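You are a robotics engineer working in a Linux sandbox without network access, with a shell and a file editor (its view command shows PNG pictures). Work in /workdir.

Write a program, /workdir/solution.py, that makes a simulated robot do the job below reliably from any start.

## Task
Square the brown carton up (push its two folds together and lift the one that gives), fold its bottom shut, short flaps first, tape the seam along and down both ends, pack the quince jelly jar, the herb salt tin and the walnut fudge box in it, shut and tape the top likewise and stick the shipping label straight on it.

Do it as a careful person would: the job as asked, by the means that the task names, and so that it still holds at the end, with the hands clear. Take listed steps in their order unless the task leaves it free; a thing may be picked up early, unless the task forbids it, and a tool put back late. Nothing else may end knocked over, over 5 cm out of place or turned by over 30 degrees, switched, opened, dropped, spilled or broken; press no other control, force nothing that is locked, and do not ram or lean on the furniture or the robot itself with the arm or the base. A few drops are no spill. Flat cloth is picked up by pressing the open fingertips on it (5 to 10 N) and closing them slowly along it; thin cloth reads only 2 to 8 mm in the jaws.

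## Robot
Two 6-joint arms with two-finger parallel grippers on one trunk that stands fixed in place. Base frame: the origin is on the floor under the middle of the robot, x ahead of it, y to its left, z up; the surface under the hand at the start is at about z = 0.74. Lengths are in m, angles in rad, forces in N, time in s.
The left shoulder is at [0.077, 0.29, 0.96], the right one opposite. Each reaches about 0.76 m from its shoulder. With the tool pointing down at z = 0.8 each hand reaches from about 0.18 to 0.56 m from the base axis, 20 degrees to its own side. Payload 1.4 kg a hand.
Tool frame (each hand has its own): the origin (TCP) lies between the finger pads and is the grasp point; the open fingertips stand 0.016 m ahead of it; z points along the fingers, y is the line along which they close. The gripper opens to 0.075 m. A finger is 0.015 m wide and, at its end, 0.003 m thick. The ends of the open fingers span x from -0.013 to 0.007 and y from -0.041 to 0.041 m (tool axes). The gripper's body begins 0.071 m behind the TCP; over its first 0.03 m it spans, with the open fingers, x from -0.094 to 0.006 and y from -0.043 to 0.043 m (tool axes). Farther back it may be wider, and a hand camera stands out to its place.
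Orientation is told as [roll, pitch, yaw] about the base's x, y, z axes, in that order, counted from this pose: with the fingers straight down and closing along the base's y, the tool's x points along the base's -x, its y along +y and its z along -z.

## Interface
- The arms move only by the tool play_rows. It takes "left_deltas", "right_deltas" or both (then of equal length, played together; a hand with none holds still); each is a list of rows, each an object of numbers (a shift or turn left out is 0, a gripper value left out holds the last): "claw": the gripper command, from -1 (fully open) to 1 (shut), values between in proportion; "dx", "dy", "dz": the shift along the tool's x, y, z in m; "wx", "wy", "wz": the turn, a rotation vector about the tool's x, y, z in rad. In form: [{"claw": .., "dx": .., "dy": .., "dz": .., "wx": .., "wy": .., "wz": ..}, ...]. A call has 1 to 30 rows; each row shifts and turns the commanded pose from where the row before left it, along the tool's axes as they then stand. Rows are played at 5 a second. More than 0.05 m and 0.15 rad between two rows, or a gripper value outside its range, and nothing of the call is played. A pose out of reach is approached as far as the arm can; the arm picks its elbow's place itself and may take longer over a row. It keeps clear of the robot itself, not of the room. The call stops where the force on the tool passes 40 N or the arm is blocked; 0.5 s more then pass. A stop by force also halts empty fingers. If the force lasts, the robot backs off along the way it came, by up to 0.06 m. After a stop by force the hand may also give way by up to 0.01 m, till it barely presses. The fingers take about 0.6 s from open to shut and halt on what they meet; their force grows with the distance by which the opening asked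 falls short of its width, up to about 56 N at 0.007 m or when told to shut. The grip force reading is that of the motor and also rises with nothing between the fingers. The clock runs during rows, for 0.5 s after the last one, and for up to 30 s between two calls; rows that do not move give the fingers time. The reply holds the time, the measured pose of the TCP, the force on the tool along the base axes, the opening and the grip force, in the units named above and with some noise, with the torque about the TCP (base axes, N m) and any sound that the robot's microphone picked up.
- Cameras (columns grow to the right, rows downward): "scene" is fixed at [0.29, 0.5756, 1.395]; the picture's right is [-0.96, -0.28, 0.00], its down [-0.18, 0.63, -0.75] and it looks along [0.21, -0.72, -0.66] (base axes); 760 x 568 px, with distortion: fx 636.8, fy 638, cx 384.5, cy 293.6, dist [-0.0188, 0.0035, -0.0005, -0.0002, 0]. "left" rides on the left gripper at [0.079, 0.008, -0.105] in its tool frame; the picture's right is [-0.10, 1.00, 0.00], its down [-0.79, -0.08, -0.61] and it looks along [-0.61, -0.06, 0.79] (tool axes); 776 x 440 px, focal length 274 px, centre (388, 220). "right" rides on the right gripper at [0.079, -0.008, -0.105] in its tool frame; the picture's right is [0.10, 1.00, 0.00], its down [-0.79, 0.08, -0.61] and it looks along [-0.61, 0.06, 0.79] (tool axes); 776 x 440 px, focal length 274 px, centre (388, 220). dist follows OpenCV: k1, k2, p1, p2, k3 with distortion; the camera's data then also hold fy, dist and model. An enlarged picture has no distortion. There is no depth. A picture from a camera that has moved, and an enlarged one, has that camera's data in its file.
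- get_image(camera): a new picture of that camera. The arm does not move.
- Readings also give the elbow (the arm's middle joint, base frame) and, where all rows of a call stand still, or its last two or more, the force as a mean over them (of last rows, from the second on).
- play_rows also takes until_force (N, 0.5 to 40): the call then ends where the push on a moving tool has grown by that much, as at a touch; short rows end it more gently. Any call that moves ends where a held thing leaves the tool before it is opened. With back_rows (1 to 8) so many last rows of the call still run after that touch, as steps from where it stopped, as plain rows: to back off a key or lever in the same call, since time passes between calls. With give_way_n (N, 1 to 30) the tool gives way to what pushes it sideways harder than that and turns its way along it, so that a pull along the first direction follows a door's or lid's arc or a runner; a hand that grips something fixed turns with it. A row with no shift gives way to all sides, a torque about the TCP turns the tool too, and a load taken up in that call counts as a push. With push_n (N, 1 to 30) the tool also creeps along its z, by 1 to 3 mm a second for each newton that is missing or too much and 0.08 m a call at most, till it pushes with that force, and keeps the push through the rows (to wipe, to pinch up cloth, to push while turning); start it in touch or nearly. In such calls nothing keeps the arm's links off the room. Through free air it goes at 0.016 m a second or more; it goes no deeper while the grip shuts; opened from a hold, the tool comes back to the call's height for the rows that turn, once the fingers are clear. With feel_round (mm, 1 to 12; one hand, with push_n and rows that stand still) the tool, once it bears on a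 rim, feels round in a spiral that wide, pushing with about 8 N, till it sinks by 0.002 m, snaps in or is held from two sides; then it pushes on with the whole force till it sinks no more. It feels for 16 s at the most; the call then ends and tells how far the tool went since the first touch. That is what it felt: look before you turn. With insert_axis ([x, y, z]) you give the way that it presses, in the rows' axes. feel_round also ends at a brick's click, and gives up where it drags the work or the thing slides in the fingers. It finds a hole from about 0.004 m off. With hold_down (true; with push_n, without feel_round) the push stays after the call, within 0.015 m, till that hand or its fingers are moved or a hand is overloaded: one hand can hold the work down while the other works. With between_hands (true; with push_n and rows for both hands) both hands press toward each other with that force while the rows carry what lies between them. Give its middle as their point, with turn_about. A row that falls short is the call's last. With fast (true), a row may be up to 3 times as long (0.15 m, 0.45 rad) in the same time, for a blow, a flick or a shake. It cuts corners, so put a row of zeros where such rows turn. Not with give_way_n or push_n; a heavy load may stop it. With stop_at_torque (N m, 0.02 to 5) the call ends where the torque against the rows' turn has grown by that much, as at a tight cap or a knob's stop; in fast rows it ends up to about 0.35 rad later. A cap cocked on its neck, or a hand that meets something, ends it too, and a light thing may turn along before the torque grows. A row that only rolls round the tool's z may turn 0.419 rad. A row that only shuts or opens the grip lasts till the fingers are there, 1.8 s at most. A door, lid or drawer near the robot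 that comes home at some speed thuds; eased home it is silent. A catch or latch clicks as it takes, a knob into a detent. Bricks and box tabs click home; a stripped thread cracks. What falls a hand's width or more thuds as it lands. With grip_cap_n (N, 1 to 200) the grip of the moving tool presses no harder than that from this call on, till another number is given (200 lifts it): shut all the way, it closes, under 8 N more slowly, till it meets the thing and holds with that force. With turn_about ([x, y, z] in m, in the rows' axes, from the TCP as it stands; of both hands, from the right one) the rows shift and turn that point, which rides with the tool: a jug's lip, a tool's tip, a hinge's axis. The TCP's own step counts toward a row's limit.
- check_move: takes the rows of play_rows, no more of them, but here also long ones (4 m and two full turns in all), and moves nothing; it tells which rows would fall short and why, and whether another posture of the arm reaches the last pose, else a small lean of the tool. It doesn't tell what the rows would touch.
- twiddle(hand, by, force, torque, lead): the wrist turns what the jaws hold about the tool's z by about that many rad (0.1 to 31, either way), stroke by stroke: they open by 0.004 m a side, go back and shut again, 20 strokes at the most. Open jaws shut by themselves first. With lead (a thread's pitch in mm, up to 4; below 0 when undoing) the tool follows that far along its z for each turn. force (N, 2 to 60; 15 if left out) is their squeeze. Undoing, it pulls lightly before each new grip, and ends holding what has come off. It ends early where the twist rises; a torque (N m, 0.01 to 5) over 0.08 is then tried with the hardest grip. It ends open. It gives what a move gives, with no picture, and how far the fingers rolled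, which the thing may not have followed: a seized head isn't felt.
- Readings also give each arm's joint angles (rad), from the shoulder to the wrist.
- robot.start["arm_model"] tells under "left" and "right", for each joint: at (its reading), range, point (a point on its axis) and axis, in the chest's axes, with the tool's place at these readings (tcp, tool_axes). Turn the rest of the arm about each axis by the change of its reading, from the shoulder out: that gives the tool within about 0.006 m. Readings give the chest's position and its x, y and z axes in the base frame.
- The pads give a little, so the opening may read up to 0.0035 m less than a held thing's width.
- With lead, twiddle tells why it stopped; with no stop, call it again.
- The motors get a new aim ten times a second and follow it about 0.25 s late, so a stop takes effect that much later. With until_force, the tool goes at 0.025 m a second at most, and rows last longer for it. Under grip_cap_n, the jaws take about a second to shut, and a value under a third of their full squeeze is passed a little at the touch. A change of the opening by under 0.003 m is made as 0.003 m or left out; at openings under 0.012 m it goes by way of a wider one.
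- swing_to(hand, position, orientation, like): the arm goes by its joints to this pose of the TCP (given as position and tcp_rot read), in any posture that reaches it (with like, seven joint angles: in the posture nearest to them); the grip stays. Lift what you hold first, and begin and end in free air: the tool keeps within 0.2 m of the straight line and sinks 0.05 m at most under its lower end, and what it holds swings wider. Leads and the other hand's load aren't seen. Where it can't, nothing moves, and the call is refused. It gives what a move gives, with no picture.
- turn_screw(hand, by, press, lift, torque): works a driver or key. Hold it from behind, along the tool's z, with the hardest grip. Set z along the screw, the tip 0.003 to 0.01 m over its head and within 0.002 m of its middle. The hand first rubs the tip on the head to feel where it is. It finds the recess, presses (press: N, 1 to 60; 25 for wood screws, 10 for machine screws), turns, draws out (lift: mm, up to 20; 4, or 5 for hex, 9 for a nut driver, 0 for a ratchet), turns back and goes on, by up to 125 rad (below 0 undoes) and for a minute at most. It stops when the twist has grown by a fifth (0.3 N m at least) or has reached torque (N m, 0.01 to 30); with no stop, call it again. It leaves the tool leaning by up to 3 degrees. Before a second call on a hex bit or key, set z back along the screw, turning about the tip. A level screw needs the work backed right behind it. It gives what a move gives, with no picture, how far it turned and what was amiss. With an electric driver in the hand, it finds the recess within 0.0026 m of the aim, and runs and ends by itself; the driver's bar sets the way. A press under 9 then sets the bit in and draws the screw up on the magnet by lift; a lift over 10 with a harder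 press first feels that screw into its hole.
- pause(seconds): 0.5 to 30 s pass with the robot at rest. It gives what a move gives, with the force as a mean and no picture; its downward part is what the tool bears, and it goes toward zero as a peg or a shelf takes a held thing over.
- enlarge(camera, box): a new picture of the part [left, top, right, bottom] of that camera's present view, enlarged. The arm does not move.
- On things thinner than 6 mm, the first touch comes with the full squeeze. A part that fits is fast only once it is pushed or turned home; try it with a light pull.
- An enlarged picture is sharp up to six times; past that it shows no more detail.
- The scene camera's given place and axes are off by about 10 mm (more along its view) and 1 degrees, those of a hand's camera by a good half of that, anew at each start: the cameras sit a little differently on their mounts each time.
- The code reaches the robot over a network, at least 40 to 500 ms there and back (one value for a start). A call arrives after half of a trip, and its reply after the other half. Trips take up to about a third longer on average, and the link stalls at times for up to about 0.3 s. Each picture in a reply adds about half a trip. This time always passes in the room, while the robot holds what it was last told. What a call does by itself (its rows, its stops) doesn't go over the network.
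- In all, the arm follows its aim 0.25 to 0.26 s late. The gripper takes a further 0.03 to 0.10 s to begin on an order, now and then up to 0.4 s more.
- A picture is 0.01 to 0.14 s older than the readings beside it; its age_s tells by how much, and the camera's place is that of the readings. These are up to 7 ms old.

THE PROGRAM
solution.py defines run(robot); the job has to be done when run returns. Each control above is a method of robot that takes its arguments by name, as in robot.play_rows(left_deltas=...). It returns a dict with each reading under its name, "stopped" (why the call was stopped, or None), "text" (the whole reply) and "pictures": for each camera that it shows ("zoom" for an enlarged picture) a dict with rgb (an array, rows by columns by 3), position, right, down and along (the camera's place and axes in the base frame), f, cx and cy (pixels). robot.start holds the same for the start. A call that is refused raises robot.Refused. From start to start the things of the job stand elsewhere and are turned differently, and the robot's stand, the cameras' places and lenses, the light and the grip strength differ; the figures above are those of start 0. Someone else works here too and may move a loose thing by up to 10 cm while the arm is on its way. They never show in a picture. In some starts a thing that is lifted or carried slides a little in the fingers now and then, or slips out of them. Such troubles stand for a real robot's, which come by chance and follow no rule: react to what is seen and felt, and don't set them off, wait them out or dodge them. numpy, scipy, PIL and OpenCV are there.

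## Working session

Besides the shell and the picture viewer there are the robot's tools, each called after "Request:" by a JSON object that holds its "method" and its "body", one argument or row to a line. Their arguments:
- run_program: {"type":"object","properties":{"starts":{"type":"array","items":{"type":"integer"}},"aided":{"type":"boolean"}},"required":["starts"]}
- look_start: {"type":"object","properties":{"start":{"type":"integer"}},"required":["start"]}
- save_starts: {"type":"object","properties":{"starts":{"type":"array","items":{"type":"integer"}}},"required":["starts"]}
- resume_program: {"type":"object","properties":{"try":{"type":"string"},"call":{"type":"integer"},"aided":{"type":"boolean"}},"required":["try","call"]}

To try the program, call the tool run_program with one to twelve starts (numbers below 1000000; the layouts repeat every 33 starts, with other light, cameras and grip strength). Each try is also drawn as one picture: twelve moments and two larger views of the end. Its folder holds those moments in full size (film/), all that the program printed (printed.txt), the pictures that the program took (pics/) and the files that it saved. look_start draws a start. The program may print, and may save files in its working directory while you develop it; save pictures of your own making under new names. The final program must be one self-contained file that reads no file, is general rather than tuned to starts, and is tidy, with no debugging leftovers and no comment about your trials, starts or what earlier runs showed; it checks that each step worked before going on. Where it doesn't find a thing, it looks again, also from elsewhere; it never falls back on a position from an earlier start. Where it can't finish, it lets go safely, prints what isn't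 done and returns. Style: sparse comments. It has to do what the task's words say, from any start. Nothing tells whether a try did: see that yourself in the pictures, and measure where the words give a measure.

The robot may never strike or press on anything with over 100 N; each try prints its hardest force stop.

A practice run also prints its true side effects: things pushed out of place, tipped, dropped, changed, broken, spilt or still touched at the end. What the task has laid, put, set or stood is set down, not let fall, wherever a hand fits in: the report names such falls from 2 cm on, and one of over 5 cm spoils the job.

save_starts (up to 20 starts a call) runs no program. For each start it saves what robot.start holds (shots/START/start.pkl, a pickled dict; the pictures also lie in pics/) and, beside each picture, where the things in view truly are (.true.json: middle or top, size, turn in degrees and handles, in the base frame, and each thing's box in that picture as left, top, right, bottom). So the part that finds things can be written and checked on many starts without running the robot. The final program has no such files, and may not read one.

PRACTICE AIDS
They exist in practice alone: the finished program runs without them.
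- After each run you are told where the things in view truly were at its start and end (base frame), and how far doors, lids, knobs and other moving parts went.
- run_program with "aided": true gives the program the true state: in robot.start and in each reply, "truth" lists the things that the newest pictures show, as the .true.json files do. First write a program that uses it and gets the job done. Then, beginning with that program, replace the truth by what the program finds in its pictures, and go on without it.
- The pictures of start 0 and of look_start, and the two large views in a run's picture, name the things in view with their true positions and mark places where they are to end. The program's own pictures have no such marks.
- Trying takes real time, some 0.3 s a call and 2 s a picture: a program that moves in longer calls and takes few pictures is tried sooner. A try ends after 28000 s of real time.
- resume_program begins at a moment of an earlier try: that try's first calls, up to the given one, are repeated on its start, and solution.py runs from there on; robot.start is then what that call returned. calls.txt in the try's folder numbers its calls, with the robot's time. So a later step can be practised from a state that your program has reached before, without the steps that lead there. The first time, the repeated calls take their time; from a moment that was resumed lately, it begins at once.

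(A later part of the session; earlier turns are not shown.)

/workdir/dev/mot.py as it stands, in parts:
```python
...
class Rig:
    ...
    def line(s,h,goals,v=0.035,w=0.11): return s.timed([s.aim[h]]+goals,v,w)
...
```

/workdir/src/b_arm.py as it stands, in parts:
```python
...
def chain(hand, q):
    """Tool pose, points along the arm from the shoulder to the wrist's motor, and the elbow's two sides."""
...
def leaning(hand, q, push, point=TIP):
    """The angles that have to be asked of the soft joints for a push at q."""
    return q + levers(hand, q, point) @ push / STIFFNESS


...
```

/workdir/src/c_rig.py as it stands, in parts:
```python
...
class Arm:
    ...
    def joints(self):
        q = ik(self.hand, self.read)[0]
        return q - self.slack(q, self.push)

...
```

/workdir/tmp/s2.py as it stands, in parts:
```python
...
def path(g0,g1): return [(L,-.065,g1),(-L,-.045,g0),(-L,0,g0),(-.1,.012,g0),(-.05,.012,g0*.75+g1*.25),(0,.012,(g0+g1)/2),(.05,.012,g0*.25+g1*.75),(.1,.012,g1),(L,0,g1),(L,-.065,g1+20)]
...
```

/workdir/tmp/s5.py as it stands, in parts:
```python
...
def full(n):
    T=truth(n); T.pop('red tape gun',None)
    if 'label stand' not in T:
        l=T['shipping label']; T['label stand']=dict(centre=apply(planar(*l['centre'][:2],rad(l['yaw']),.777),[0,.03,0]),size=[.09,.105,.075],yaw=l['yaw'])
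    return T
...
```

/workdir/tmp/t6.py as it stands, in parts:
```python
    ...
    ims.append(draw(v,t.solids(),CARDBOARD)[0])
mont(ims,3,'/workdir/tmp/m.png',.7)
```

```bash
cd /workdir; grep -v "stops so far: 1, the hardest at 53 N$" runs/079_start0/printed.txt | grep -v "^   [0-9]" | cut -c1-230 | head -150
```

```text
  cal 0.53 0.29 [ 0.3  1.9 -1.7  0.4 -2.1  0.8] [-1.7  0.9  0.1  1.2 -1.  -0.8] trunk [  0   0  -3  -7 -23   1] flat [ 511 -110] -79.0
  found box [-1 -1] jar [ 0 -1] tin [ 3 -1] gun [-2  2] label [ 0 -3] table [ 295 -791] 0.0 1.26 4
MARK s0 call 45
[47 116s] pick_up gun at [ 494 -445] moved [ 2 -1] err [-0.2  1. ] 0.1 tilt 0 1
[58 133s] put_down gun at [ 356 -663] moved [-4 -3] err [-1.   3.1] 0.9 tilt 0 1
MARK s1 call 58
[62 139s] open_up? [ 525 -181  746] yaw=-79 up=0.00 wall=2.0  | err=[-0.8  0.7 -0.3] rot=[-0.   0.1 -0.1] wall+0.0  slr:0.82/1.2 
[67 145s] (pin -0.1240 -0.0033) [ 529 -183  746] yaw=-79 up=0.00 wall=2.0  l:[  13 -123    2] e=[-5  5 -2] r:[256 -85  35] e=[ 3 -8 -4]
[72 151s] (pin -0.1273 0.0005) [ 529 -182  746] yaw=-79 up=0.00 wall=2.0  l:[  12 -127    1] e=[-6  5 -3] r:[256 -86  35] e=[ 2 -9 -5]
[79 160s] (touch) [ 529 -182  746] yaw=-79 up=0.00 wall=2.0  l:[  13 -128    2] e=[-5  3 -2] r:[250 -84   7] e=[ 5 -8  2]
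[81 163s] (20) [ 533 -176  746] yaw=-77 up=0.00 wall=2.0  l:[  14 -129    2] e=[-7  6 -2] r:[ 211 -100   49] e=[-26 -14   1]
[83 167s] (opened) [ 533 -176  746] yaw=-77 up=0.00 wall=2.0  l:[  14 -129    2] e=[-7  6 -2] r:[ 74 -92 125] e=[ -5 -11  -4]
[85 170s] (eased) [ 533 -176  746] yaw=-77 up=0.00 wall=2.0  l:[  14 -129    2] e=[-7  6 -2] r:[218 -90 151] e=[ 4 -5  4]
[88 173s] (unpinned) [ 534 -177  746] yaw=-77 up=0.00 wall=2.0  l:[   8 -162   22] e=[-11   2 -18] r:[216 -92 152] e=[ 4 -6  5]
[92 178s] open_up [ 534 -177  746] yaw=-77 up=0.00 wall=2.0  | err=[ 0.2 -1.8  0.4] rot=[-0.   0.1  0. ] wall+0.6  slr:0.90/1.4 
MARK half call 92
[96 186s] open_up? [ 534 -177  746] yaw=-77 up=0.00 wall=2.0  | err=[-0.5 -1.3 -1.6] rot=[-0.   0.  -0.5] wall-1.0 fb+7 slr:0.83/1.7 
[101 192s] (pin -0.1240 -0.0040) [ 538 -178  746] yaw=-77 up=0.00 wall=2.0  l:[  14 -123    2] e=[-4  5 -1] r:[260 -83  41] e=[ 4 -6  1]
[106 198s] (pin -0.1280 -0.0005) [ 538 -178  746] yaw=-77 up=0.00 wall=2.0  l:[  13 -126    1] e=[-6  5 -2] r:[261 -83  40] e=[ 5 -6  1]
[113 207s] (touch) [ 538 -178  746] yaw=-77 up=0.00 wall=2.0  l:[  14 -128    2] e=[-5  4 -2] r:[250 -87   7] e=[ 4 -8  2]
[115 210s] (20) [ 541 -173  746] yaw=-75 up=0.00 wall=2.0  l:[  14 -128    2] e=[-6  6 -2] r:[ 208 -103   46] e=[-30 -16  -2]
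[117 214s] (opened) [ 541 -173  746] yaw=-75 up=0.00 wall=2.0  l:[  14 -128    2] e=[-6  6 -2] r:[ 75 -94 122] e=[ -5 -13  -7]
[119 217s] (eased) [ 542 -173  746] yaw=-75 up=0.00 wall=2.0  l:[  14 -128    2] e=[-6  6 -2] r:[218 -92 144] e=[ 4 -6 -3]
[122 220s] (unpinned) [ 543 -174  746] yaw=-75 up=0.00 wall=2.0  l:[  10 -161   23] e=[ -8   2 -17] r:[217 -93 145] e=[ 3 -6 -2]
[126 226s] open_up [ 543 -174  746] yaw=-75 up=0.00 wall=2.0  | err=[ 0.1 -1.9  0.6] rot=[-0.   0.1  0.1] wall+0.7  slr:0.86/1.4 
MARK half call 126
[130 233s] open_up? [ 543 -174  746] yaw=-75 up=0.00 wall=2.0  | err=[-0.  -1.2 -1.7] rot=[-0.   0.  -0.2] wall-1.2 fb+8 slr:0.82/1.9 
[135 239s] (pin -0.1240 -0.0037) [ 547 -175  746] yaw=-75 up=0.00 wall=2.0  l:[  14 -123    2] e=[-6  4 -2] r:[260 -81  40] e=[ 5 -4  0]
[140 245s] (pin -0.1278 -0.0007) [ 547 -175  746] yaw=-75 up=0.00 wall=2.0  l:[  14 -126    2] e=[-5  5 -2] r:[261 -81  40] e=[ 5 -3  0]
[147 254s] (touch) [ 547 -175  746] yaw=-75 up=0.00 wall=2.0  l:[  15 -128    3] e=[-4  4 -1] r:[250 -85   7] e=[ 4 -6  2]
[149 257s] (20) [ 550 -170  746] yaw=-74 up=0.00 wall=2.0  l:[  16 -128    2] e=[-5  6 -1] r:[222 -96  46] e=[-16 -10  -2]
[151 261s] (opened) [ 550 -170  746] yaw=-74 up=0.00 wall=2.0  l:[  16 -128    2] e=[-5  6 -1] r:[ 74 -92 124] e=[ -6 -12  -6]
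[153 264s] (eased) [ 550 -170  746] yaw=-74 up=0.00 wall=2.0  l:[  16 -128    2] e=[-5  6 -1] r:[219 -90 145] e=[ 4 -5 -2]
[156 267s] (unpinned) [ 550 -170  746] yaw=-74 up=0.00 wall=2.0  l:[   8 -160   20] e=[-11   2 -20] r:[218 -91 145] e=[ 4 -6 -2]
[160 273s] open_up [ 550 -170  746] yaw=-74 up=0.00 wall=2.0  | err=[-0.1 -1.5  0.4] rot=[-0.   0.1  0.1] wall+0.6 fb+6 slr:0.90/1.4 
MARK half call 160
[164 280s] open_up? [ 550 -170  746] yaw=-74 up=0.00 wall=2.0  | err=[-0.  -2.2 -1.8] rot=[-0.   0.  -0.5] wall-1.2 fb+8 slr:0.82/1.9 
[169 286s] (pin -0.1240 -0.0043) [ 552 -171  746] yaw=-74 up=0.00 wall=2.0  l:[  15 -123    2] e=[-6  3 -2] r:[262 -80  39] e=[ 6 -6 -1]
[174 292s] (pin -0.1283 -0.0013) [ 552 -171  746] yaw=-74 up=0.00 wall=2.0  l:[  16 -126    2] e=[-6  4 -1] r:[263 -79  38] e=[ 6 -5 -1]
[181 301s] (touch) [ 552 -171  746] yaw=-74 up=0.00 wall=2.0  l:[  17 -127    3] e=[-5  2 -1] r:[250 -83   7] e=[ 2 -7  2]
[183 304s] (20) [ 552 -165  763] yaw=-73 up=0.00 wall=15.8  l:[  17 -128    3] e=[-6  4 -1] r:[246 -83  41] e=[ 6 -3 -7]
[185 308s] (opened) [529 -80 815] yaw=-72 up=-0.00 wall=101.4 rb=4 l:[  18 -128    3] e=[-6  6 -1] r:[ 84 -93 124] e=[  0 -13  -5]
[187 311s] (eased) [ 549 -144  794] yaw=-72 up=0.00 wall=44.1  l:[  17 -128    3] e=[-6  6 -1] r:[222 -92 146] e=[ 4 -6 -1]
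[190 314s] (unpinned) [ 551 -145  794] yaw=-72 up=0.00 wall=43.7  l:[  10 -160   19] e=[-11   1 -20] r:[220 -94 146] e=[ 3 -8 -1]
[194 320s] open_up [ 551 -145  794] yaw=-72 up=0.00 wall=43.7  | err=[-0.1 -2.1  0. ] rot=[-0.   0.  -0.7] wall+0.2  slr:0.69/1.9 
MARK half call 194
[198 328s] stand_up? [ 551 -145  794] yaw=-72 up=-0.00 wall=43.7  | err=[-0.6 -2.7 -0.4] rot=[-0.  -0.  -0.3] wall-0.3  slr:0.72/1.9 
[203 343s] (stood) [ 441 -178  873] yaw=137 up=-0.99 wall=49.5 bb=-3 l:[ 392 -308   48] e=[ 5  0 -4] r:[-8 59 41] e=[3 7 6]
[211 361s] stand_up [ 438 -168  866] yaw=142 up=-1.00 wall=49.7  | err=[-1.2 -1.2  0.2] rot=[-0.   0.  -0.5] wall+0.1  slr:0.46/6.3 slrr:0.50/2.9 
MARK stood call 211
[215 366s] square_up? [ 430 -190  868] yaw=146 up=-1.00 wall=46.2  | err=[ 0.3  1.6 -1.3] rot=[-1.1  0.8 -1.4] wall-0.5 bb+14 slr:0.60/2.6 
[215 366s] HITCH the carton has moved
[216 366s] (HITCH the carton has moved) [ 430 -190  868] yaw=146 up=-1.00 wall=46.2  l:[ 30 -87  59] e=[  4  -5 -12] r:[57 40 88] e=[-1  6 -3]
[227 383s] persist [ 429 -188  866] yaw=150 up=-1.00 wall=46.2  | err=[-0.5 -1.8  0.1] rot=[ 0.   0.  -0.2] wall-1.6 bb+14 slr:0.72/3.0 
[232 390s] square_up? [ 429 -188  866] yaw=150 up=-1.00 wall=46.2  | err=[-0.9  1.   0.1] rot=[ 0.  0. -1.] wall+0.0 bb+15 slr:0.58/2.6 
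[237 400s] (sheared) [ 439 -183  870] yaw=137 up=-1.00 wall=135.0 bb=-16 fb=-14 l:[ 87 -59  24] e=[ -1  -9 -14] r:[-53  61  28] e=[14 11 -9]
[246 417s] square_up [ 438 -181  866] yaw=134 up=-1.00 wall=84.2 bb=-6 fb=-6 | err=[-0.5  1.   0.1] rot=[ 0.   0.  -0.8] wall+0.7  slr:0.55/3.2 slrr:0.54/2.8 
MARK s2 call 246
  low l fold a short flap: m=0.27 z=[-0.04 -0.55 -0.83]
  low r fold a short flap: m=0.28 z=[ 0.26  0.49 -0.83]
  low l fold a short flap: m=0.27 z=[-0.04 -0.55 -0.83]
  low r fold a short flap: m=0.28 z=[ 0.26  0.49 -0.83]
[250 422s] fold_short_flaps? [ 438 -181  866] yaw=134 up=-1.00 wall=84.2 bb=-6 fb=-6 | err=[-0.3 -0.3  0.1] rot=[-0.   0.  -0.9] wall+0.1  slr:0.55/2.2 
[260 441s] (bent) [ 440 -183  866] yaw=133 up=-1.00 wall=87.4 bb=-5 fb=-6 lb=137 rb=136 l:[ 69   1 -38] e=[-4  1  8] r:[-66   6 -41] e=[1 7 6]
[265 444s] fold_short_flaps [ 439 -181  866] yaw=133 up=-1.00 wall=87.3 bb=-4 fb=-6 lb=81 rb=79 | err=[-0.4  0.8  0.1] rot=[ 0.   0.  -1.3] wall-0.2  slr:0.65/1.9 
MARK short0 call 265
  low l bend a long flap: m=0.35 z=[ 0.63 -0.71 -0.31]
[272 458s] pinch_end? [ 439 -181  866] yaw=133 up=-1.00 wall=87.3 bb=-4 fb=-6 lb=81 rb=79 | err=[-0.9  2.1  0.1] rot=[ 0. -0. -1.] wall+1.2  slr:0.66/3.1 slrr:0.69/2.0 
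[281 470s] (held) [ 436 -178  867] yaw=131 up=-1.00 wall=87.3 bb=7 fb=-9 lb=90 rb=91 l:[ 73 -83  55] e=[-1 -1  2] r:[-7 31 -3] e=[-3 -4 27]
  TEXT 282 stops so far: 1, the hardest at 53 N / stopped in row 13 (right hand): the force on the tool passed its limit at 53 N (the readings are from after the stop); the commanded pose is now the measured one
[282 473s] HITCH the arm was stopped (stopped in row 13 (right hand): the force on the tool passed its limit at 53 N (the readings are from after the stop); the commanded pose is now the measured one)
[283 473s] (HITCH the arm was stopped (stopped in row 13 (right hand): the force on the tool passed its limit at 53 N (the readings are from after the stop); the commanded pose is now the measured one)) [ 438 -174  867] yaw=133 up
[294 491s] persist [ 430 -177  866] yaw=136 up=-1.00 wall=87.3 fb=26 lb=91 rb=79 | err=[-0.1 -1.3  0.1] rot=[ 0.   0.  -0.5] wall+0.7 lb-8 slr:0.72/2.6 
  low l bend a long flap: m=0.41 z=[ 0.68 -0.67 -0.31]
[298 497s] pinch_end? [ 430 -177  866] yaw=136 up=-1.00 wall=87.3 fb=26 lb=91 rb=79 | err=[-0.2 -1.6  0.2] rot=[-0.   0.  -0.8] wall+0.1  slr:0.69/2.0 
[307 512s] (held) [ 431 -175  866] yaw=135 up=-1.00 wall=88.2 bb=6 fb=25 lb=87 rb=79 l:[ 78 -48  48] e=[ 1 -2 -1] r:[-3 32  8] e=[ 0 -7 38]
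[309 516s] (rolled) [ 415 -191  865] yaw=134 up=-1.00 wall=89.8 bb=25 fb=27 lb=83 rb=83 bt=15 ft=-3 l:[ 80 -46  51] e=[ 4 -8 42] r:[-6 10  3] e=[-3 -6 32]
[317 527s] let_spring [ 437 -174  866] yaw=136 up=-1.00 wall=87.4 bb=7 fb=42 lb=88 rb=87 | err=[-0.3  1.4  0.2] rot=[-0.   0.  -0.9] wall+0.4  slr:0.65/2.6 
  low l bend a long flap: m=0.58 z=[ 0.67 -0.67 -0.31]
[321 532s] pinch_end? [ 437 -174  866] yaw=136 up=-1.00 wall=87.4 bb=7 fb=42 lb=88 rb=87 | err=[0.1 0.8 0.1] rot=[ 0.   0.  -0.5] wall+0.2  slr:0.67/2.5 
[329 549s] (rolled) [ 436 -170  867] yaw=135 up=-1.00 wall=87.3 bb=81 fb=42 lb=89 rb=90 l:[81 19  4] e=[ 1 -2 -3] r:[-40 143 100] e=[ 2  2 -2]
[335 555s] let_spring [ 426 -179  866] yaw=134 up=-1.00 wall=87.3 bb=46 fb=42 lb=88 rb=89 | err=[-0.4  0.2  0.2] rot=[-0.   0.  -0.5] wall-0.3  slr:0.61/2.5 
MARK s3 call 335
[339 560s] hold_shut? [ 426 -179  866] yaw=134 up=-1.00 wall=87.3 bb=46 fb=42 lb=88 rb=89 | err=[-0.4  1.3  0.1] rot=[ 0.   0.  -0.8] wall+0.7  slr:0.65/2.4 
[352 588s] hold_shut [ 421 -183  866] yaw=136 up=-1.00 wall=87.3 bb=46 fb=55 lb=89 rb=89 | err=[-0.9  1.3  0.1] rot=[ 0.   0.  -1.1] wall+0.2 fb+35 bb+44 slr:0.47/2.6 slrr:0.49/2.2 slrr:0.49/2.2 slrrr:0.45/2.1 
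  low r take the gun: m=0.52 z=[ 0.29  0.18 -0.94]
[354 594s] pick_up gun at [ 351 -668] moved [-5 -4] err [-6.  -1.3] 0.1 tilt 0 1
MARK ready0 call 360
  TEXT 375 heard: snap / stops so far: 1, the hardest at 53 N / stopped in row 4 (left hand): the held thing left the tool; the commanded pose is now the measured one
[375 630s] HITCH the arm was stopped (stopped in row 4 (left hand): the held thing left the tool; the commanded pose is now the measured one)
[376 630s] (HITCH the arm was stopped (stopped in row 4 (left hand): the held thing left the tool; the commanded pose is now the measured one)) [ 424 -207  866] yaw=133 up=-1.00 wall=87.3 bb=34 fb=43 lb=93 rb=88 l:[ 52 -38  18] e=
[388 656s] put_down gun at [ 352 -665] moved [1 2] err [-4.8  0.8] 0.6 tilt 0 1
[392 662s] persist [ 425 -221  866] yaw=134 up=-1.00 wall=87.9 bb=36 fb=38 lb=88 rb=88 | err=[-1.3 -0.   0.1] rot=[0.1 0.  0. ] wall-1.1 bb+54 fb+52 slr:0.56/2.8 
[399 678s] hold_shut? [ 425 -221  866] yaw=134 up=-1.00 wall=87.9 bb=36 fb=38 lb=88 rb=88 | err=[-1.1  0.5  0.1] rot=[ 0.   0.  -0.4] wall-0.4 bb+54 fb+52 slr:0.44/2.5 slrr:0.53/2.1 
[406 687s] hold_shut [ 425 -221  866] yaw=134 up=-1.00 wall=87.9 bb=90 fb=90 lb=90 rb=90 | err=[-1.4  1.7  0.1] rot=[ 0.   0.  -0.9] wall-0.5  slr:0.57/2.2 
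  low r take the gun: m=0.52 z=[ 0.29  0.17 -0.94]
[408 693s] pick_up gun at [ 351 -667] moved [-1 -2] err [-6.2 -1. ] 0.4 tilt 0 1
MARK ready0 call 414
[461 786s] put_down gun at [ 350 -667] moved [-1  0] err [-6.  -0.2] -0.0 tilt 0 1
[472 809s] taped [444 -52 866] yaw=162 up=-1.00 wall=87.9 bb=90 fb=90 rb=90 | err=[ -20.8 -167.4    0. ] rot=[  0.1  -0.  -28.6] wall-0.5  sl:0.20/16.6 slr:0.12/8.3 slrl:0.10/4.0 slrlr:0.16/2.9 BAD
  tape sl 1.0
  low r look: m=-0.20 z=[ 0.16  0.53 -0.83]
     p=[ 606 -224  980] z=[ 0.16  0.53 -0.83] q=[-0.09  1.05  0.45  1.51  1.    2.12] m=-0.06 table 30
  low r look: m=-1.84 z=[ 0.08  0.16 -0.98]
     p=[ 620 -177 1008] z=[ 0.08  0.16 -0.98] q=[0.13 1.05 0.24 1.74 1.42 2.61] m=-0.55 table 30
  tape slr 1.0
  tape slrl 1.0
MARK s4 call 482
  low l turn_over: m=0.67 z=[ 0.82 -0.25 -0.51]
  low r turn_over: m=0.53 z=[ 0.04  0.96 -0.26]
[485 842s] turn_over? [444 -52 866] yaw=162 up=-1.00 wall=87.9 bb=90 fb=90 lb=90 rb=90 | err=[ 1.6 -4.   0.1] rot=[-0.1  0.   0.1] wall-0.2  sl:0.67/1.9 
[491 850s] (turn 10) [452 -47 866] yaw=157 up=-1.00 wall=87.9 bb=90 fb=90 lb=90 rb=90 l:[112  20 -52] e=[ 3 -2 -3] r:[-110   32  -50] e=[-2  1 -1]
[493 853s] (turn 36) [482 -66 868] yaw=139 up=-1.00 wall=87.9 bb=90 fb=90 lb=90 rb=90 l:[112  62 -35] e=[ 0 -2  1] r:[-104   72  -33] e=[ 0 -1  0]
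[495 856s] (turn 65) [ 506 -103  867] yaw=150 up=-1.00 wall=87.9 bb=90 fb=90 lb=90 rb=90 l:[87 42 -3] e=[-30   1  46] r:[-17 157 -38] e=[ 36 -18   9]
[497 858s] (turn 90) [ 509 -115  866] yaw=150 up=-1.00 wall=87.9 bb=90 fb=90 lb=90 rb=90 bt=7 l:[87 43 -4] e=[-39  11  99] r:[ -7 151 -95] e=[ 37 -15   8]
[512 894s] turn_over [534 -67 866] yaw=143 up=-1.00 wall=87.9 bb=90 fb=90 rb=90 | err=[-109.2 -112.7  -71.6] rot=[ -0.   -0.  -31.4] wall+2.1 bb-90 rb-90 bt+91 fb-90 rt+90 slr:0.26/11.9 slrr:0.12/5.0 slrrl:0.17/3.9 slrrlr:0.18/3.3
[516 902s] turn_over? [534 -67 866] yaw=143 up=-1.00 wall=87.9 bb=90 fb=90 rb=90 | err=[-0.6 -0.4  0.1] rot=[-0.  -0.  -0.5] wall-0.3  slr:0.71/2.4 
[521 909s] (turn 10) [522 -81 882] yaw=138 up=-0.99 wall=87.9 bb=90 fb=90 rb=90 l:[110  -4 -77] e=[ 2 -7 -2] r:[-110    6  -62] e=[-2  1 -6]
[523 912s] (turn 36) [ 475 -124  862] yaw=123 up=-0.99 wall=92.1  l:[110  -4 -42] e=[ 3 -6 -4] r:[-109  -15  -24] e=[-1  1 -4]
[525 915s] (turn 65) [ 432 -173  846] yaw=109 up=-0.70 wall=92.1  l:[108  -1 -38] e=[ 1 -2 -3] r:[-109  -23  -25] e=[-1  4 -2]
[527 917s] (turn 90) [ 426 -177  804] yaw=108 up=-1.00 wall=92.1  l:[107   7 -48] e=[ 0 -3  2] r:[-110   -4  -32] e=[-1  2 -1]
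[533 925s] turn_over [ 427 -179  795] yaw=108 up=-1.00 wall=92.1  | err=[ 3.3 -0.5 71.5] rot=[ 0.  -0.   0.8] wall-4.1 bb+89 lb+91 fb+91 rb+90 slr:0.59/2.5 BAD
MARK s5 call 533
[538 932s] shift_carton? [ 427 -179  795] yaw=108 up=-1.00 wall=92.1  | err=[ 0.5 -2.8 -0. ] rot=[0.  0.  0.6] wall-0.1  slr:0.52/2.8 
[546 943s] shift_carton [ 467 -189  795] yaw=135 up=-1.00 wall=92.1  | err=[-1.2 -1.8 -0.2] rot=[0. 0. 0.] wall+0.1  slr:0.61/2.9 
[549 949s] pick_up box at [394 122] moved [ 20 -58] err [-3.3 23.8] -0.8 tilt 0 2
  low l take the box: m=0.67 z=[ 0.07 -0.57 -0.82]
[552 951s] pick_up box at [400  96] moved [  6 -26] err [ 2.8 -2.2] -0.2 tilt 0 2
  low l take the box: m=0.32 z=[ 0.08 -0.57 -0.82]
[554 954s] pick_up box at [400  95] moved [0 0] err [ 2.5 -2.7] -0.2 tilt 0 1
[566 978s] put_down box at [354  -2] moved [ 4 -2] err [-0.2 -1.5] -0.3 tilt 0 1
[569 989s] pick_up box at [355   1] moved [1 3] err [1.2 1.5] -0.9 tilt 0 1
[577 1006s] stow [ 467 -189  795] yaw=135 up=-1.00 wall=92.1  | err=[-1.3  2.  -0.3] rot=[ 0.   0.  -0.2] wall+0.3  sl:0.13/18.1 sl:0.13/18.1 sll:0.62/2.7 
[583 1017s] (stowed) [ 467 -189  795] yaw=135 up=-1.00 wall=92.1  l:[ 419 -274  173] e=[ 1  0 -1] r:[ 12 -29 -79] e=[0 2 0]
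[588 1028s] pick_up jar at [471  81] moved [ 0 -4] err [ 0.3 -2.9] -0.0 tilt 0 1
[599 1045s] put_down jar at [348 -19] moved [-2  1] err [-2.6 -2.7] -0.0 tilt 0 1
[602 1053s] pick_up jar at [352 -13] moved [4 5] err [1.5 2.8] -0.0 tilt 0 1
[610 1067s] stow [ 467 -189  795] yaw=135 up=-1.00 wall=92.1  | err=[ 0.2 -0.8 -0.3] rot=[ 0.   0.  -0.5] wall+0.3  sl:0.13/20.3 sl:0.13/20.3 sll:0.55/3.2 sll:0.55/3.2 
[614 1076s] (stowed) [ 467 -189  795] yaw=135 up=-1.00 wall=92.1  l:[ 418 -274  172] e=[ 0  0 -2] r:[  2  22 -38] e=[ 3 -1 10]
[623 1092s] pick_up tin at [498 223] moved [-1  0] err [ 1.7 -0.9] -0.0 tilt 0 3
[632 1109s] put_down tin at [349 -19] moved [-1  1] err [ 0.  -1.5] -0.0 tilt 0 1
[635 1116s] pick_up tin at [351 -15] moved [1 3] err [1.1 2. ] -0.0 tilt 0 1
[643 1132s] stow [ 467 -189  795] yaw=135 up=-1.00 wall=92.1  | err=[-1.3  2.6 -0.3] rot=[0.  0.  0.2] wall+0.3  sl:0.09/17.0 sl:0.09/17.0 sll:0.86/6.9 sll:0.86/6.9 
[647 1141s] (stowed) [ 467 -189  795] yaw=135 up=-1.00 wall=92.1  l:[ 417 -274  172] e=[-1  0 -2] r:[ 70  21 -61] e=[1 0 2]
MARK s6 call 650
  low r fold a short flap: m=0.55 z=[ 0.22  0.36 -0.91]
  low r fold a short flap: m=0.55 z=[ 0.22  0.36 -0.91]
[654 1152s] fold_short_flaps? [ 467 -189  795] yaw=135 up=-1.00 wall=92.1  | err=[-0.3 -0.6 -0.3] rot=[ 0.  0. -1.] wall-0.0  slr:0.50/1.9 
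[663 1170s] (bent) [ 467 -189  795] yaw=135 up=-1.00 wall=92.1 lb=139 rb=120 l:[ 57  -3 -30] e=[-6 -2  6] r:[-68   1 -42] e=[-1  3  5]
[668 1174s] fold_short_flaps [ 467 -189  795] yaw=135 up=-1.00 wall=92.1 lb=82 rb=70 | err=[ 0.3 -1.6 -0.3] rot=[ 0.   0.  -0.7] wall+0.4  slr:0.53/2.1 
```

View /workdir/runs/079_start0/film.png

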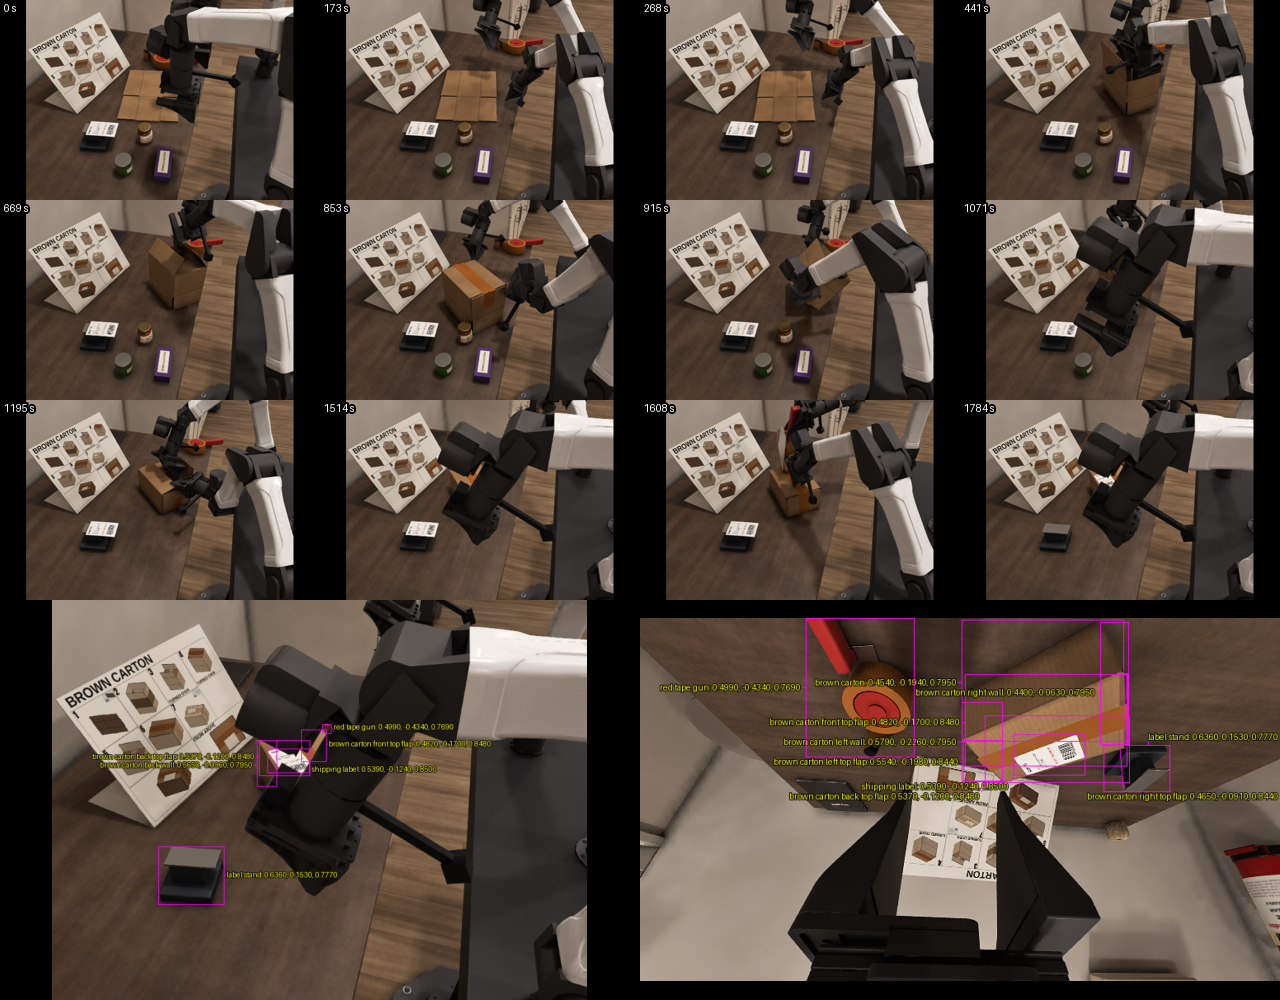

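```bash
cd /workdir; grep -v "stops so far: 1, the hardest at 53 N$" runs/079_start0/printed.txt | grep -v "^   [0-9]" | sed 's/stops so far: 1, the hardest at 53 N//' | cut -c1-230 | tail -n +151; ls -la --time-style=full-iso runs/079_start0 | awk '{print $7,$9}' | sort | sed -n '1,4p;$p'; ls -la --time-style=full-iso runs/079_start0/mark_s{0,4,10}.pkl
```

```text
MARK short1 call 668
  low l bend a long flap: m=0.41 z=[ 0.66 -0.68 -0.31]
[672 1180s] pinch_end? [ 467 -189  795] yaw=135 up=-1.00 wall=92.1 lb=82 rb=70 | err=[-0.3  0.9 -0.3] rot=[ 0.   0.  -1.1] wall+0.5  slr:0.60/2.0 
[679 1191s] (held) [ 467 -189  795] yaw=135 up=-1.00 wall=92.2 lb=100 rb=100 l:[ 71 -75  51] e=[ 0  0 -2] r:[ -2  37 -15] e=[-1  1 16]
[681 1195s] (rolled) [ 467 -188  795] yaw=135 up=-1.00 wall=92.2 fb=78 lb=100 rb=100 l:[ 69 -17   6] e=[-3  4 -1] r:[ -4  36 -15] e=[-2 -2 16]
[689 1205s] let_spring [ 467 -188  795] yaw=135 up=-1.00 wall=92.2 fb=44 lb=84 rb=88 | err=[ 0.1  0.6 -0.2] rot=[-0.   0.  -0.7] wall+0.3  slr:0.57/2.1 
  low l bend a long flap: m=0.21 z=[ 0.69 -0.7  -0.17]
[693 1209s] pinch_end? [ 467 -188  795] yaw=135 up=-1.00 wall=92.2 fb=44 lb=84 rb=88 | err=[-0.   0.6 -0.3] rot=[-0.  -0.  -0.7] wall-0.0 lb+6 slr:0.59/2.0 
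[701 1227s] (rolled) [ 468 -189  795] yaw=134 up=-1.00 wall=91.0 bb=80 fb=43 lb=89 rb=89 l:[80 19  4] e=[ 1 -1 -4] r:[-11 149 178] e=[-1 -1  4]
[707 1232s] let_spring [ 468 -188  795] yaw=134 up=-1.00 wall=91.0 bb=45 fb=43 lb=87 rb=87 | err=[ 0.6 -0.  -0.3] rot=[ 0.   0.  -0.9] wall+1.3  slr:0.66/2.0 
MARK s7 call 707
[711 1239s] hold_shut? [ 468 -188  795] yaw=134 up=-1.00 wall=91.0 bb=45 fb=43 lb=87 rb=87 | err=[-0.1  0.5 -0.3] rot=[ 0.  -0.  -0.3] wall+0.9  slr:0.69/2.0 
[717 1247s] hold_shut [ 468 -188  795] yaw=134 up=-1.00 wall=91.0 bb=90 fb=90 lb=90 rb=90 | err=[-0.1  0.6 -0.3] rot=[ 0.   0.  -0.7] wall+1.1  slr:0.70/2.0 
  low r take the gun: m=0.52 z=[ 0.3   0.17 -0.94]
[719 1254s] pick_up gun at [ 350 -669] moved [ 0 -1] err [-6.  -1.3] -0.4 tilt 0 1
MARK ready1 call 728
[773 1347s] put_down gun at [ 350 -666] moved [0 2] err [-6.  -0.1] 0.3 tilt 0 1
[775 1347s] taped [ 468 -188  795] yaw=134 up=-1.00 wall=91.0 bb=90 fb=90 rb=90 | err=[ 1.4 -4.8 -0.2] rot=[-0.   0.  -0.7] wall+1.2  sl:0.71/2.9 
  tape sl 1.0
  tape slr 1.0
  tape slrl 1.0
[783 1364s] HITCH the tape does not run all the way
[784 1364s] (HITCH the tape does not run all the way) [ 468 -188  795] yaw=134 up=-1.00 wall=91.0 bb=90 fb=90 lb=90 rb=90 l:[ 419 -270  169] e=[-1 -1 -5] r:[-261  466  -40] e=[ 4  0 -3]
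[798 1393s] persist [ 468 -188  795] yaw=134 up=-1.00 wall=91.0 bb=90 fb=90 lb=90 rb=90 | err=[-0.1 -1.9 -0.3] rot=[-0.   0.  -1.1] wall+0.7  slr:0.41/2.2 slrr:0.65/1.9 
[802 1399s] hold_shut? [ 468 -188  795] yaw=134 up=-1.00 wall=91.0 bb=90 fb=90 lb=90 rb=90 | err=[-0.3  0.6 -0.2] rot=[ 0.  -0.  -0.8] wall+0.7  slr:0.70/1.9 
[809 1408s] hold_shut [ 468 -188  795] yaw=134 up=-1.00 wall=91.0 bb=90 fb=90 lb=90 rb=90 | err=[ 0.1  0.2 -0.2] rot=[ 0.  -0.  -0.8] wall+1.0  slr:0.64/2.1 
  low r take the gun: m=0.52 z=[ 0.3   0.17 -0.94]
[811 1414s] pick_up gun at [ 350 -668] moved [ 0 -2] err [-6.4 -1.8] 0.0 tilt 0 1
MARK ready1 call 819
[864 1507s] put_down gun at [ 350 -666] moved [0 2] err [-6.   0.8] -0.0 tilt 0 1
[869 1514s] taped [ 505 -155  795] yaw=129 up=-1.00 wall=91.1  | err=[-0.4 -1.7 -0.3] rot=[-0.   0.  -0.7] wall+0.7  sl:0.45/3.6 slr:0.80/2.0 
  tape sl 1.0
  tape slr 1.0
  tape slr 1.0
[876 1534s] HITCH the tape does not run all the way
[877 1534s] (HITCH the tape does not run all the way) [ 505 -155  795] yaw=129 up=-1.00 wall=91.1  l:[ 443 -180  165] e=[ 3  0 -9] r:[-307  490  -36] e=[ 2 -1  1]
[888 1551s] persist [ 505 -155  795] yaw=129 up=-1.00 wall=91.1 bb=90 fb=90 lb=90 rb=90 | err=[ 2.4 -1.3 -0.2] rot=[-0.  -0.  -1.5] wall+0.4  slr:0.56/2.5 
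[892 1557s] hold_shut? [ 505 -155  795] yaw=129 up=-1.00 wall=91.1 bb=90 fb=90 lb=90 rb=90 | err=[-0.   0.4 -0.2] rot=[-0.  -0.  -0.6] wall+0.6  slr:0.69/2.0 
[899 1565s] hold_shut [ 505 -155  795] yaw=129 up=-1.00 wall=91.1 bb=90 fb=90 lb=90 rb=90 | err=[ 0.9 -0.8 -0.3] rot=[-0.   0.  -0.8] wall+1.4  slr:0.72/2.0 
  low r take the gun: m=0.52 z=[ 0.3   0.17 -0.94]
[901 1572s] pick_up gun at [ 350 -668] moved [ 0 -2] err [-6.2 -1.2] -0.3 tilt 0 1
MARK ready1 call 908
  low l hold_aside: m=0.00 z=[ 0.16 -0.15 -0.98]
     p=[514 -66 865] z=[ 0.16 -0.15 -0.98] q=[0.6  1.27 0.31 1.35 1.54 1.87] m=0.00 carton ('front', 'bottom') 0
     p=[514 -66 865] z=[ 0.16 -0.15 -0.98] q=[0.6  1.27 0.31 1.35 1.54 1.87] m=0.00 carton ('front', 'bottom') 0
     p=[514 -66 865] z=[ 0.16 -0.15 -0.98] q=[0.6  1.27 0.31 1.35 1.54 1.87] m=0.00 handle -16
     p=[514 -66 865] z=[ 0.16 -0.15 -0.98] q=[0.6  1.27 0.31 1.35 1.54 1.87] m=0.00 right arm 6 -26
     p=[514 -66 865] z=[ 0.16 -0.15 -0.98] q=[0.6  1.27 0.31 1.35 1.54 1.87] m=0.00 right arm 6 -10
     p=[514 -66 865] z=[ 0.16 -0.15 -0.98] q=[0.6  1.38 0.37 1.45 1.61 1.86] m=0.00 right arm 10 -28
     p=[514 -66 865] z=[ 0.16 -0.15 -0.98] q=[0.6  1.38 0.37 1.45 1.61 1.86] m=0.00 handle -40
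     p=[514 -66 865] z=[ 0.16 -0.15 -0.98] q=[0.6  1.38 0.37 1.45 1.61 1.86] m=0.00 right arm 6 -42
     p=[514 -66 865] z=[ 0.16 -0.15 -0.98] q=[0.6  1.38 0.37 1.45 1.61 1.86] m=0.00 right arm 6 -42
     p=[514 -66 865] z=[ 0.16 -0.15 -0.98] q=[0.6  1.38 0.37 1.45 1.61 1.86] m=0.00 right arm 10 -29
[922 1607s] HITCH the left hand finds no way to hold the carton
[923 1607s] (HITCH the left hand finds no way to hold the carton) [ 505 -155  795] yaw=129 up=-1.00 wall=91.1 bb=90 fb=90 rb=90 l:[53 -3 -4] e=[16  0 -4] r:[-57   0  13] e=[ 4 -1  1]
[935 1633s] put_down gun at [ 348 -667] moved [-2  2] err [-5.   0.6] -0.0 tilt 0 1
[939 1639s] persist [ 506 -156  795] yaw=129 up=-1.00 wall=91.1 bb=90 fb=90 lb=90 rb=90 | err=[-0.1 -2.3 -0.2] rot=[-0.  0.  0.] wall+0.6  slr:0.62/2.1 
[942 1639s] taped [ 506 -156  795] yaw=129 up=-1.00 wall=91.1 bb=90 fb=90 lb=90 rb=90 | err=[-0.4 -2.5 -0.2] rot=[-0.   0.  -0.1] wall+0.7  slr:0.62/2.0 
  tape slr 1.0
  tape slrr 1.0
  tape slrr 1.0
MARK s8 call 948
[951 1652s] stick_label [ 506 -156  795] yaw=129 up=-1.00 wall=91.1 bb=90 fb=90 lb=90 rb=90 | err=[-0.3 -3.3 -0.2] rot=[-0.  0. -0.] wall+0.6  slr:0.53/2.0 
[954 1663s] take_label label at [606 134] moved [-2  2] err [-2.1 -0.9] -0.0 tilt 0 1
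  label slr [-2.8 -4.7 -8.7  1.3  3.8  2.4] 0.33 [4.3 2.4 5. ] true [ 2 -4 -6] -6.2 28
  label slrr [ 0.2 -3.  -6.6  0.2  5.9 -0.7] 0.51 [1.1 1.2 1.8] true [ 2 -5 -4] -6.2 28
  label slrrr [ 1.  -4.7 -4.7  0.9  6.9  0.4] 0.57 [0.8 1.  1.3] true [ 2 -6 -3] -6.2 28
[974 1699s] stick_label [ 506 -156  795] yaw=129 up=-1.00 wall=91.1 bb=90 fb=90 lb=90 rb=90 | err=[ 1.   0.5 -0.2] rot=[-0.   0.   0.7] wall+0.8  slr:0.56/2.4 
  label slr [ 2.1 -4.8  2.9 -0.   0.  -0. ] 0.56 [0.9 0.9 1.5] true [ 0 -4  1] 1.4 0
  label slrr [ 1.4 -3.5  2.3  0.   0.   0. ] 0.67 [0.7 0.7 1.1] true [ 0 -4  1] 1.4 0
MARK s9 call 1009
[1011 1764s] pick_up gun at [ 353 -665] moved [5 2] err [-0.1  2.4] 0.2 tilt 0 1
[1022 1781s] put_down gun at [ 490 -444] moved [-4  0] err [0.3 0.4] 0.6 tilt 0 1
MARK s10 call 1023
 
00:00:00.000000000 calls.txt
00:00:00.000000000 film.png
11:23:15.401142491 ..
12:11:48.689248969 .
-rw-r--r-- 1 agent agent 1310355 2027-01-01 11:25:18.303591378 +0000 runs/079_start0/mark_s0.pkl
-rw-r--r-- 1 agent agent 1310529 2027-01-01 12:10:49.134146168 +0000 runs/079_start0/mark_s10.pkl
-rw-r--r-- 1 agent agent 1312063 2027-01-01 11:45:08.869190497 +0000 runs/079_start0/mark_s4.pkl
```

```bash
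cd /workdir; cat > tmp/t12.py <<'E'
import sys; sys.path.insert(0,'/workdir/dev')
from lab import *
def load(run):
    R=[]
    with open(f'/workdir/runs/{run}/joints.pkl','rb') as f:
        while 1:
            try: R.append(pickle.load(f))
            except EOFError: break
    return R
def grav(h,q):
    T,J,_=chain(h,q); out=leaning(h,q,EZ*1.0,HAND_CENTRE)-q
    return out*STIFFNESS
if __name__=='__main__':
  for run in sys.argv[1:]:
    R=load(run)
    for h in HANDS:
        S=[r for r in R if r['hand']==h and not r['push'].any() and r['weight']==0 and 'travel' in r['who'] and r['rows']<30]
        ex=np.array([r['cmd']-r['read'] for r in S]); lag=np.array([r['lag'] for r in S]); G=np.array([grav(h,r['read']) for r in S]); Q=np.array([r['read'] for r in S])
        print(run,h,len(S))
        for j in range(6):
            out=[]
            for s in (1,-1):
                m=lag[:,j]*s>.99
                A=np.c_[np.ones(m.sum()),G[m,j]]; c=np.linalg.lstsq(A,ex[m,j],rcond=None)[0]
                out.append(f"dir{s:+d} n={m.sum()} med {np.median(ex[m,j])*1e3:.1f} sd {ex[m,j].std()*1e3:.1f} fit {c[0]*1e3:.1f}+{c[1]*1e3:.0f}*g res {(ex[m,j]-A@c).std()*1e3:.1f}")
            print(' j',j+1,f'g {G[:,j].min():.2f}..{G[:,j].max():.2f}',*out,sep=' | ')
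E
python tmp/t12.py 079_start0
```

```text
079_start0 left 81
 j | 1 | g 0.00..0.00 | dir+1 n=37 med 8.2 sd 5.6 fit 9.1+0*g res 5.6 | dir-1 n=43 med -3.6 sd 7.1 fit -2.5+0*g res 7.1
 j | 2 | g -0.54..-0.19 | dir+1 n=46 med 19.6 sd 8.0 fit 4.1+-38*g res 7.4 | dir-1 n=35 med -15.6 sd 9.2 fit 2.3+72*g res 8.9
 j | 3 | g -0.36..-0.19 | dir+1 n=42 med 9.9 sd 15.5 fit 8.8+11*g res 15.5 | dir-1 n=38 med -24.0 sd 18.8 fit 8.3+132*g res 18.0
 j | 4 | g -0.13..0.02 | dir+1 n=40 med 23.1 sd 12.7 fit 19.8+-104*g res 12.3 | dir-1 n=40 med -14.5 sd 15.7 fit -1.4+159*g res 14.7
 j | 5 | g -0.06..0.04 | dir+1 n=40 med 14.5 sd 10.7 fit 15.7+43*g res 10.7 | dir-1 n=38 med -21.2 sd 17.2 fit -12.4+313*g res 15.9
 j | 6 | g -0.01..0.01 | dir+1 n=39 med 13.8 sd 12.8 fit 11.2+568*g res 12.7 | dir-1 n=42 med -9.7 sd 7.3 fit -9.8+-289*g res 7.2
079_start0 right 91
 j | 1 | g 0.00..0.00 | dir+1 n=42 med 6.3 sd 4.6 fit 7.3+0*g res 4.6 | dir-1 n=49 med -5.2 sd 5.7 fit -4.5+0*g res 5.7
 j | 2 | g -0.56..-0.16 | dir+1 n=50 med 17.0 sd 7.7 fit -3.0+-53*g res 5.8 | dir-1 n=39 med -19.3 sd 5.9 fit -0.8+67*g res 3.7
 j | 3 | g -0.35..-0.13 | dir+1 n=52 med 17.0 sd 9.0 fit 19.3+8*g res 9.0 | dir-1 n=36 med -15.9 sd 8.2 fit -6.2+38*g res 8.1
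 j | 4 | g -0.09..0.06 | dir+1 n=38 med 7.4 sd 6.9 fit 6.6+-45*g res 6.8 | dir-1 n=45 med -19.9 sd 16.0 fit -26.4+-75*g res 15.8
 j | 5 | g -0.06..0.06 | dir+1 n=42 med 12.1 sd 5.9 fit 13.1+173*g res 4.8 | dir-1 n=48 med -17.4 sd 8.8 fit -13.4+221*g res 7.2
 j | 6 | g -0.01..0.01 | dir+1 n=41 med 15.6 sd 11.4 fit 18.5+-902*g res 11.2 | dir-1 n=49 med -13.6 sd 11.3 fit -9.2+1089*g res 10.8
```

```bash
cd /workdir; cat > tmp/t13.py <<'E'
import sys; sys.path.insert(0,'/workdir/tmp')
from t12 import *
R=load(sys.argv[1]); W,Hh=300,330
img=np.full((2*Hh,6*W,3),255,np.uint8)
for a,h in enumerate(HANDS):
    S=[r for r in R if r['hand']==h and not r['push'].any() and r['weight']==0 and r['rows']<30 and ('travel' in r['who'] or 'settle' in r['who'])]
    for j in range(6):
        x0,y0=j*W,a*Hh; cv2.rectangle(img,(x0,y0),(x0+W,y0+Hh),(0,0,0),1)
        for v in range(-60,61,20): cv2.line(img,(x0,int(y0+Hh/2-v*2.4)),(x0+W,int(y0+Hh/2-v*2.4)),(200,200,200) if v else (0,0,0),1)
        G=np.array([grav(h,r['read'])[j] if j not in(0,5) else r['read'][j] for r in S]); lo,hi=G.min(),G.max()
        cv2.putText(img,f'{h} j{j+1} {lo:.2f}..{hi:.2f}',(x0+5,y0+15),0,.45,(0,0,0))
        for r,g in zip(S,G):
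            e=(r['cmd']-r['read'])[j]*1e3; l=r['lag'][j]; col=(0,0,255) if l>.99 else (255,0,0) if l<-.99 else (0,160,0)
            cv2.circle(img,(int(x0+10+(g-lo)/(hi-lo)*(W-20)),int(y0+Hh/2-np.clip(e,-66,66)*2.4)),3,col,-1 if 'travel' in r['who'] else 1)
cv2.imwrite('/workdir/tmp/m.png',img)
E
python tmp/t13.py 079_start0; grep -n "snap\|thud" runs/079_start0/printed.txt | cut -c1-60; sed -n '/MARK ready0 call 414/,/put_down gun/p' runs/079_start0/printed.txt | grep -v "TEXT [0-9]* stops so far: 1, the hardest at 53 N$" | sed 's/ \/ stops so far: 1, the hardest at 53 N//' | cut -c1-120
```

```text
167:  TEXT 375 heard: snap / stops so far: 1, the hardest at
266:  TEXT 449 heard: snap / stops so far: 1, the hardest at
529:  TEXT 732 heard: snap, rip / stops so far: 1, the harde
580:  TEXT 760 heard: snap, rip / stops so far: 1, the harde
582:  TEXT 761 heard: snap, rip / stops so far: 1, the harde
591:  TEXT 767 heard: snap / stops so far: 1, the hardest at
644:  TEXT 823 heard: snap, rip / stops so far: 1, the harde
695:  TEXT 851 heard: snap, rip / stops so far: 1, the harde
697:  TEXT 852 heard: snap, rip / stops so far: 1, the harde
706:  TEXT 858 heard: snap / stops so far: 1, the hardest at
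758:  TEXT 912 heard: snap, rip / stops so far: 1, the harde
799:  TEXT 930 heard: snap / stops so far: 1, the hardest at
MARK ready0 call 414
   415 [-135.  -58.   84.    0.    0.] at [-139   -1  -57] w 21.6 F [-5. -2. -3.] 
   416 [-120.5  -58.    84.     1.5    0. ] at [-123    0  -57] w 21.6 F [-7. -1. -2.] 
   417 [-120.5  -58.    84.     5.5    0.5] at [-125   -1  -56] w 21.6 F [-11.  -2.  -2.] 
  TEXT 418 heard: rip
   418 [-120.5  -40.    84.     5.5    0.8] at [-125   -1  -41] w 21.6 F [-6.  1. -8.] 
  TEXT 419 heard: rip
   419 [-120.5  -24.    84.     5.5    0.8] at [-125   -1  -27] w 21.6 F [-5.  1. -8.] 
  TEXT 420 heard: rip
   420 [-120.5   -8.    84.     5.5    0.8] at [-125   -1   -8] w 21.6 F [-0.  3. -8.] 
   421 [-120.5   -8.    84.     1.5    0.5] at [-121   -1   -7] w 21.6 F [ 3.  3. -7.] 
   422 [-118.5    6.    84.     1.5    0.3] at [-116   -2    6] w 21.6 F [ 4.  2. -7.] 
   423 [-110.     9.    83.     1.5   -0.5] at [-104   -4   13] w 21.6 F [-4. -2. -0.] 
  TEXT 424 heard: rip
   424 [-110.     8.4   82.     2.7   -5. ] at [-104   -5   15] w 21.6 F [-6. -1.  4.] 
   425 [-110.     9.    82.     1.    -0.5] at [-102   -4   13] w 21.6 F [ 1.  0. -6.] 
   426 [-97.  13.  80.   1.   0.] at [-81  -2  13] w 21.6 F [-5. -2. -1.] 
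  TEXT 427 heard: rip
   427 [-97.   12.   80.    0.5  -6. ] at [-83  -2  15] w 21.6 F [-4. -1.  6.] 
  TEXT 428 heard: rip
   428 [-60.   12.   68.    0.5  -6. ] at [-57   0  14] w 21.6 F [-3. -1.  4.] 
  TEXT 434 heard: rip
   434 [ 0.  12.  56.   0.5 -6. ] at [ 6 -1 13] w 21.6 F [-0. -3.  4.] 
  TEXT 435 heard: rip
   435 [50.  12.  48.   0.5 -6. ] at [51 -5 14] w 21.6 F [0. 2. 5.] 
  TEXT 436 heard: rip
   436 [98.  12.  43.   0.5 -6. ] at [97 -4 13] w 21.6 F [-2.  1. -0.] 
   437 [100.   12.   42.    0.5  -2. ] at [101  -1  13] w 21.6 F [ 0. -0.  2.] 
   438 [110.    8.4  42.    0.   -1.5] at [105   0  13] w 21.6 F [-2.  1. -1.] 
   439 [110.    8.4  42.   -1.8  -5. ] at [104   1  13] w 21.6 F [-1. -1.  2.] 
   440 [111.   9.  41.   0.  -1.] at [104   3  13] w 21.6 F [-2.  1. -1.] 
   441 [121.5   3.   39.    0.   -0.3] at [120   1   2] w 21.6 F [-0.  1. -2.] 
   442 [120.5  -9.   36.   -1.   -0.3] at [122   2 -15] w 21.6 F [ 1.  0. -2.] 
  TEXT 443 heard: rip
   443 [120.5  -9.   36.   -5.5  -0.5] at [123   1 -15] w 21.6 F [ 4. -0. -2.] 
  TEXT 444 heard: rip
   444 [120.5 -26.   31.   -5.5  -0.8] at [116   6 -32] w 21.6 F [ 4.  1. -2.] 
  TEXT 445 heard: rip
   445 [120.5 -42.   30.   -5.5  -0.8] at [116   4 -44] w 21.6 F [ 4.  0. -2.] 
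   446 [120.5 -56.   30.   -5.5  -0.8] at [115   5 -57] w 21.6 F [ 4.  0. -2.] 
   447 [120.5 -56.   38.   -4.5  -0.3] at [115   2 -49] w 21.6 F [ 4. -0. -6.] 
   448 [120.5 -56.   44.   -4.5  -0.3] at [114   3 -51] w 21.6 F [ 5.  0. -6.] 
  TEXT 449 heard: snap
   449 [120.5 -56.   50.   -4.5  -0.3] at [114   3 -53] w 21.6 F [ 5.  2. -6.] 
   450 [120.5 -56.   50.    0.    0. ] at [116   3 -55] w 21.6 F [-0. -1. -8.] 
   451 [145.5 -56.   50.    0.    0. ] at [143   1 -60] w 21.6 F [-3.  2. -6.] 
[461 786s] put_down gun at [ 350 -667] moved [-1  0] err [-6.  -0.2] -0.0 tilt 0 1
```

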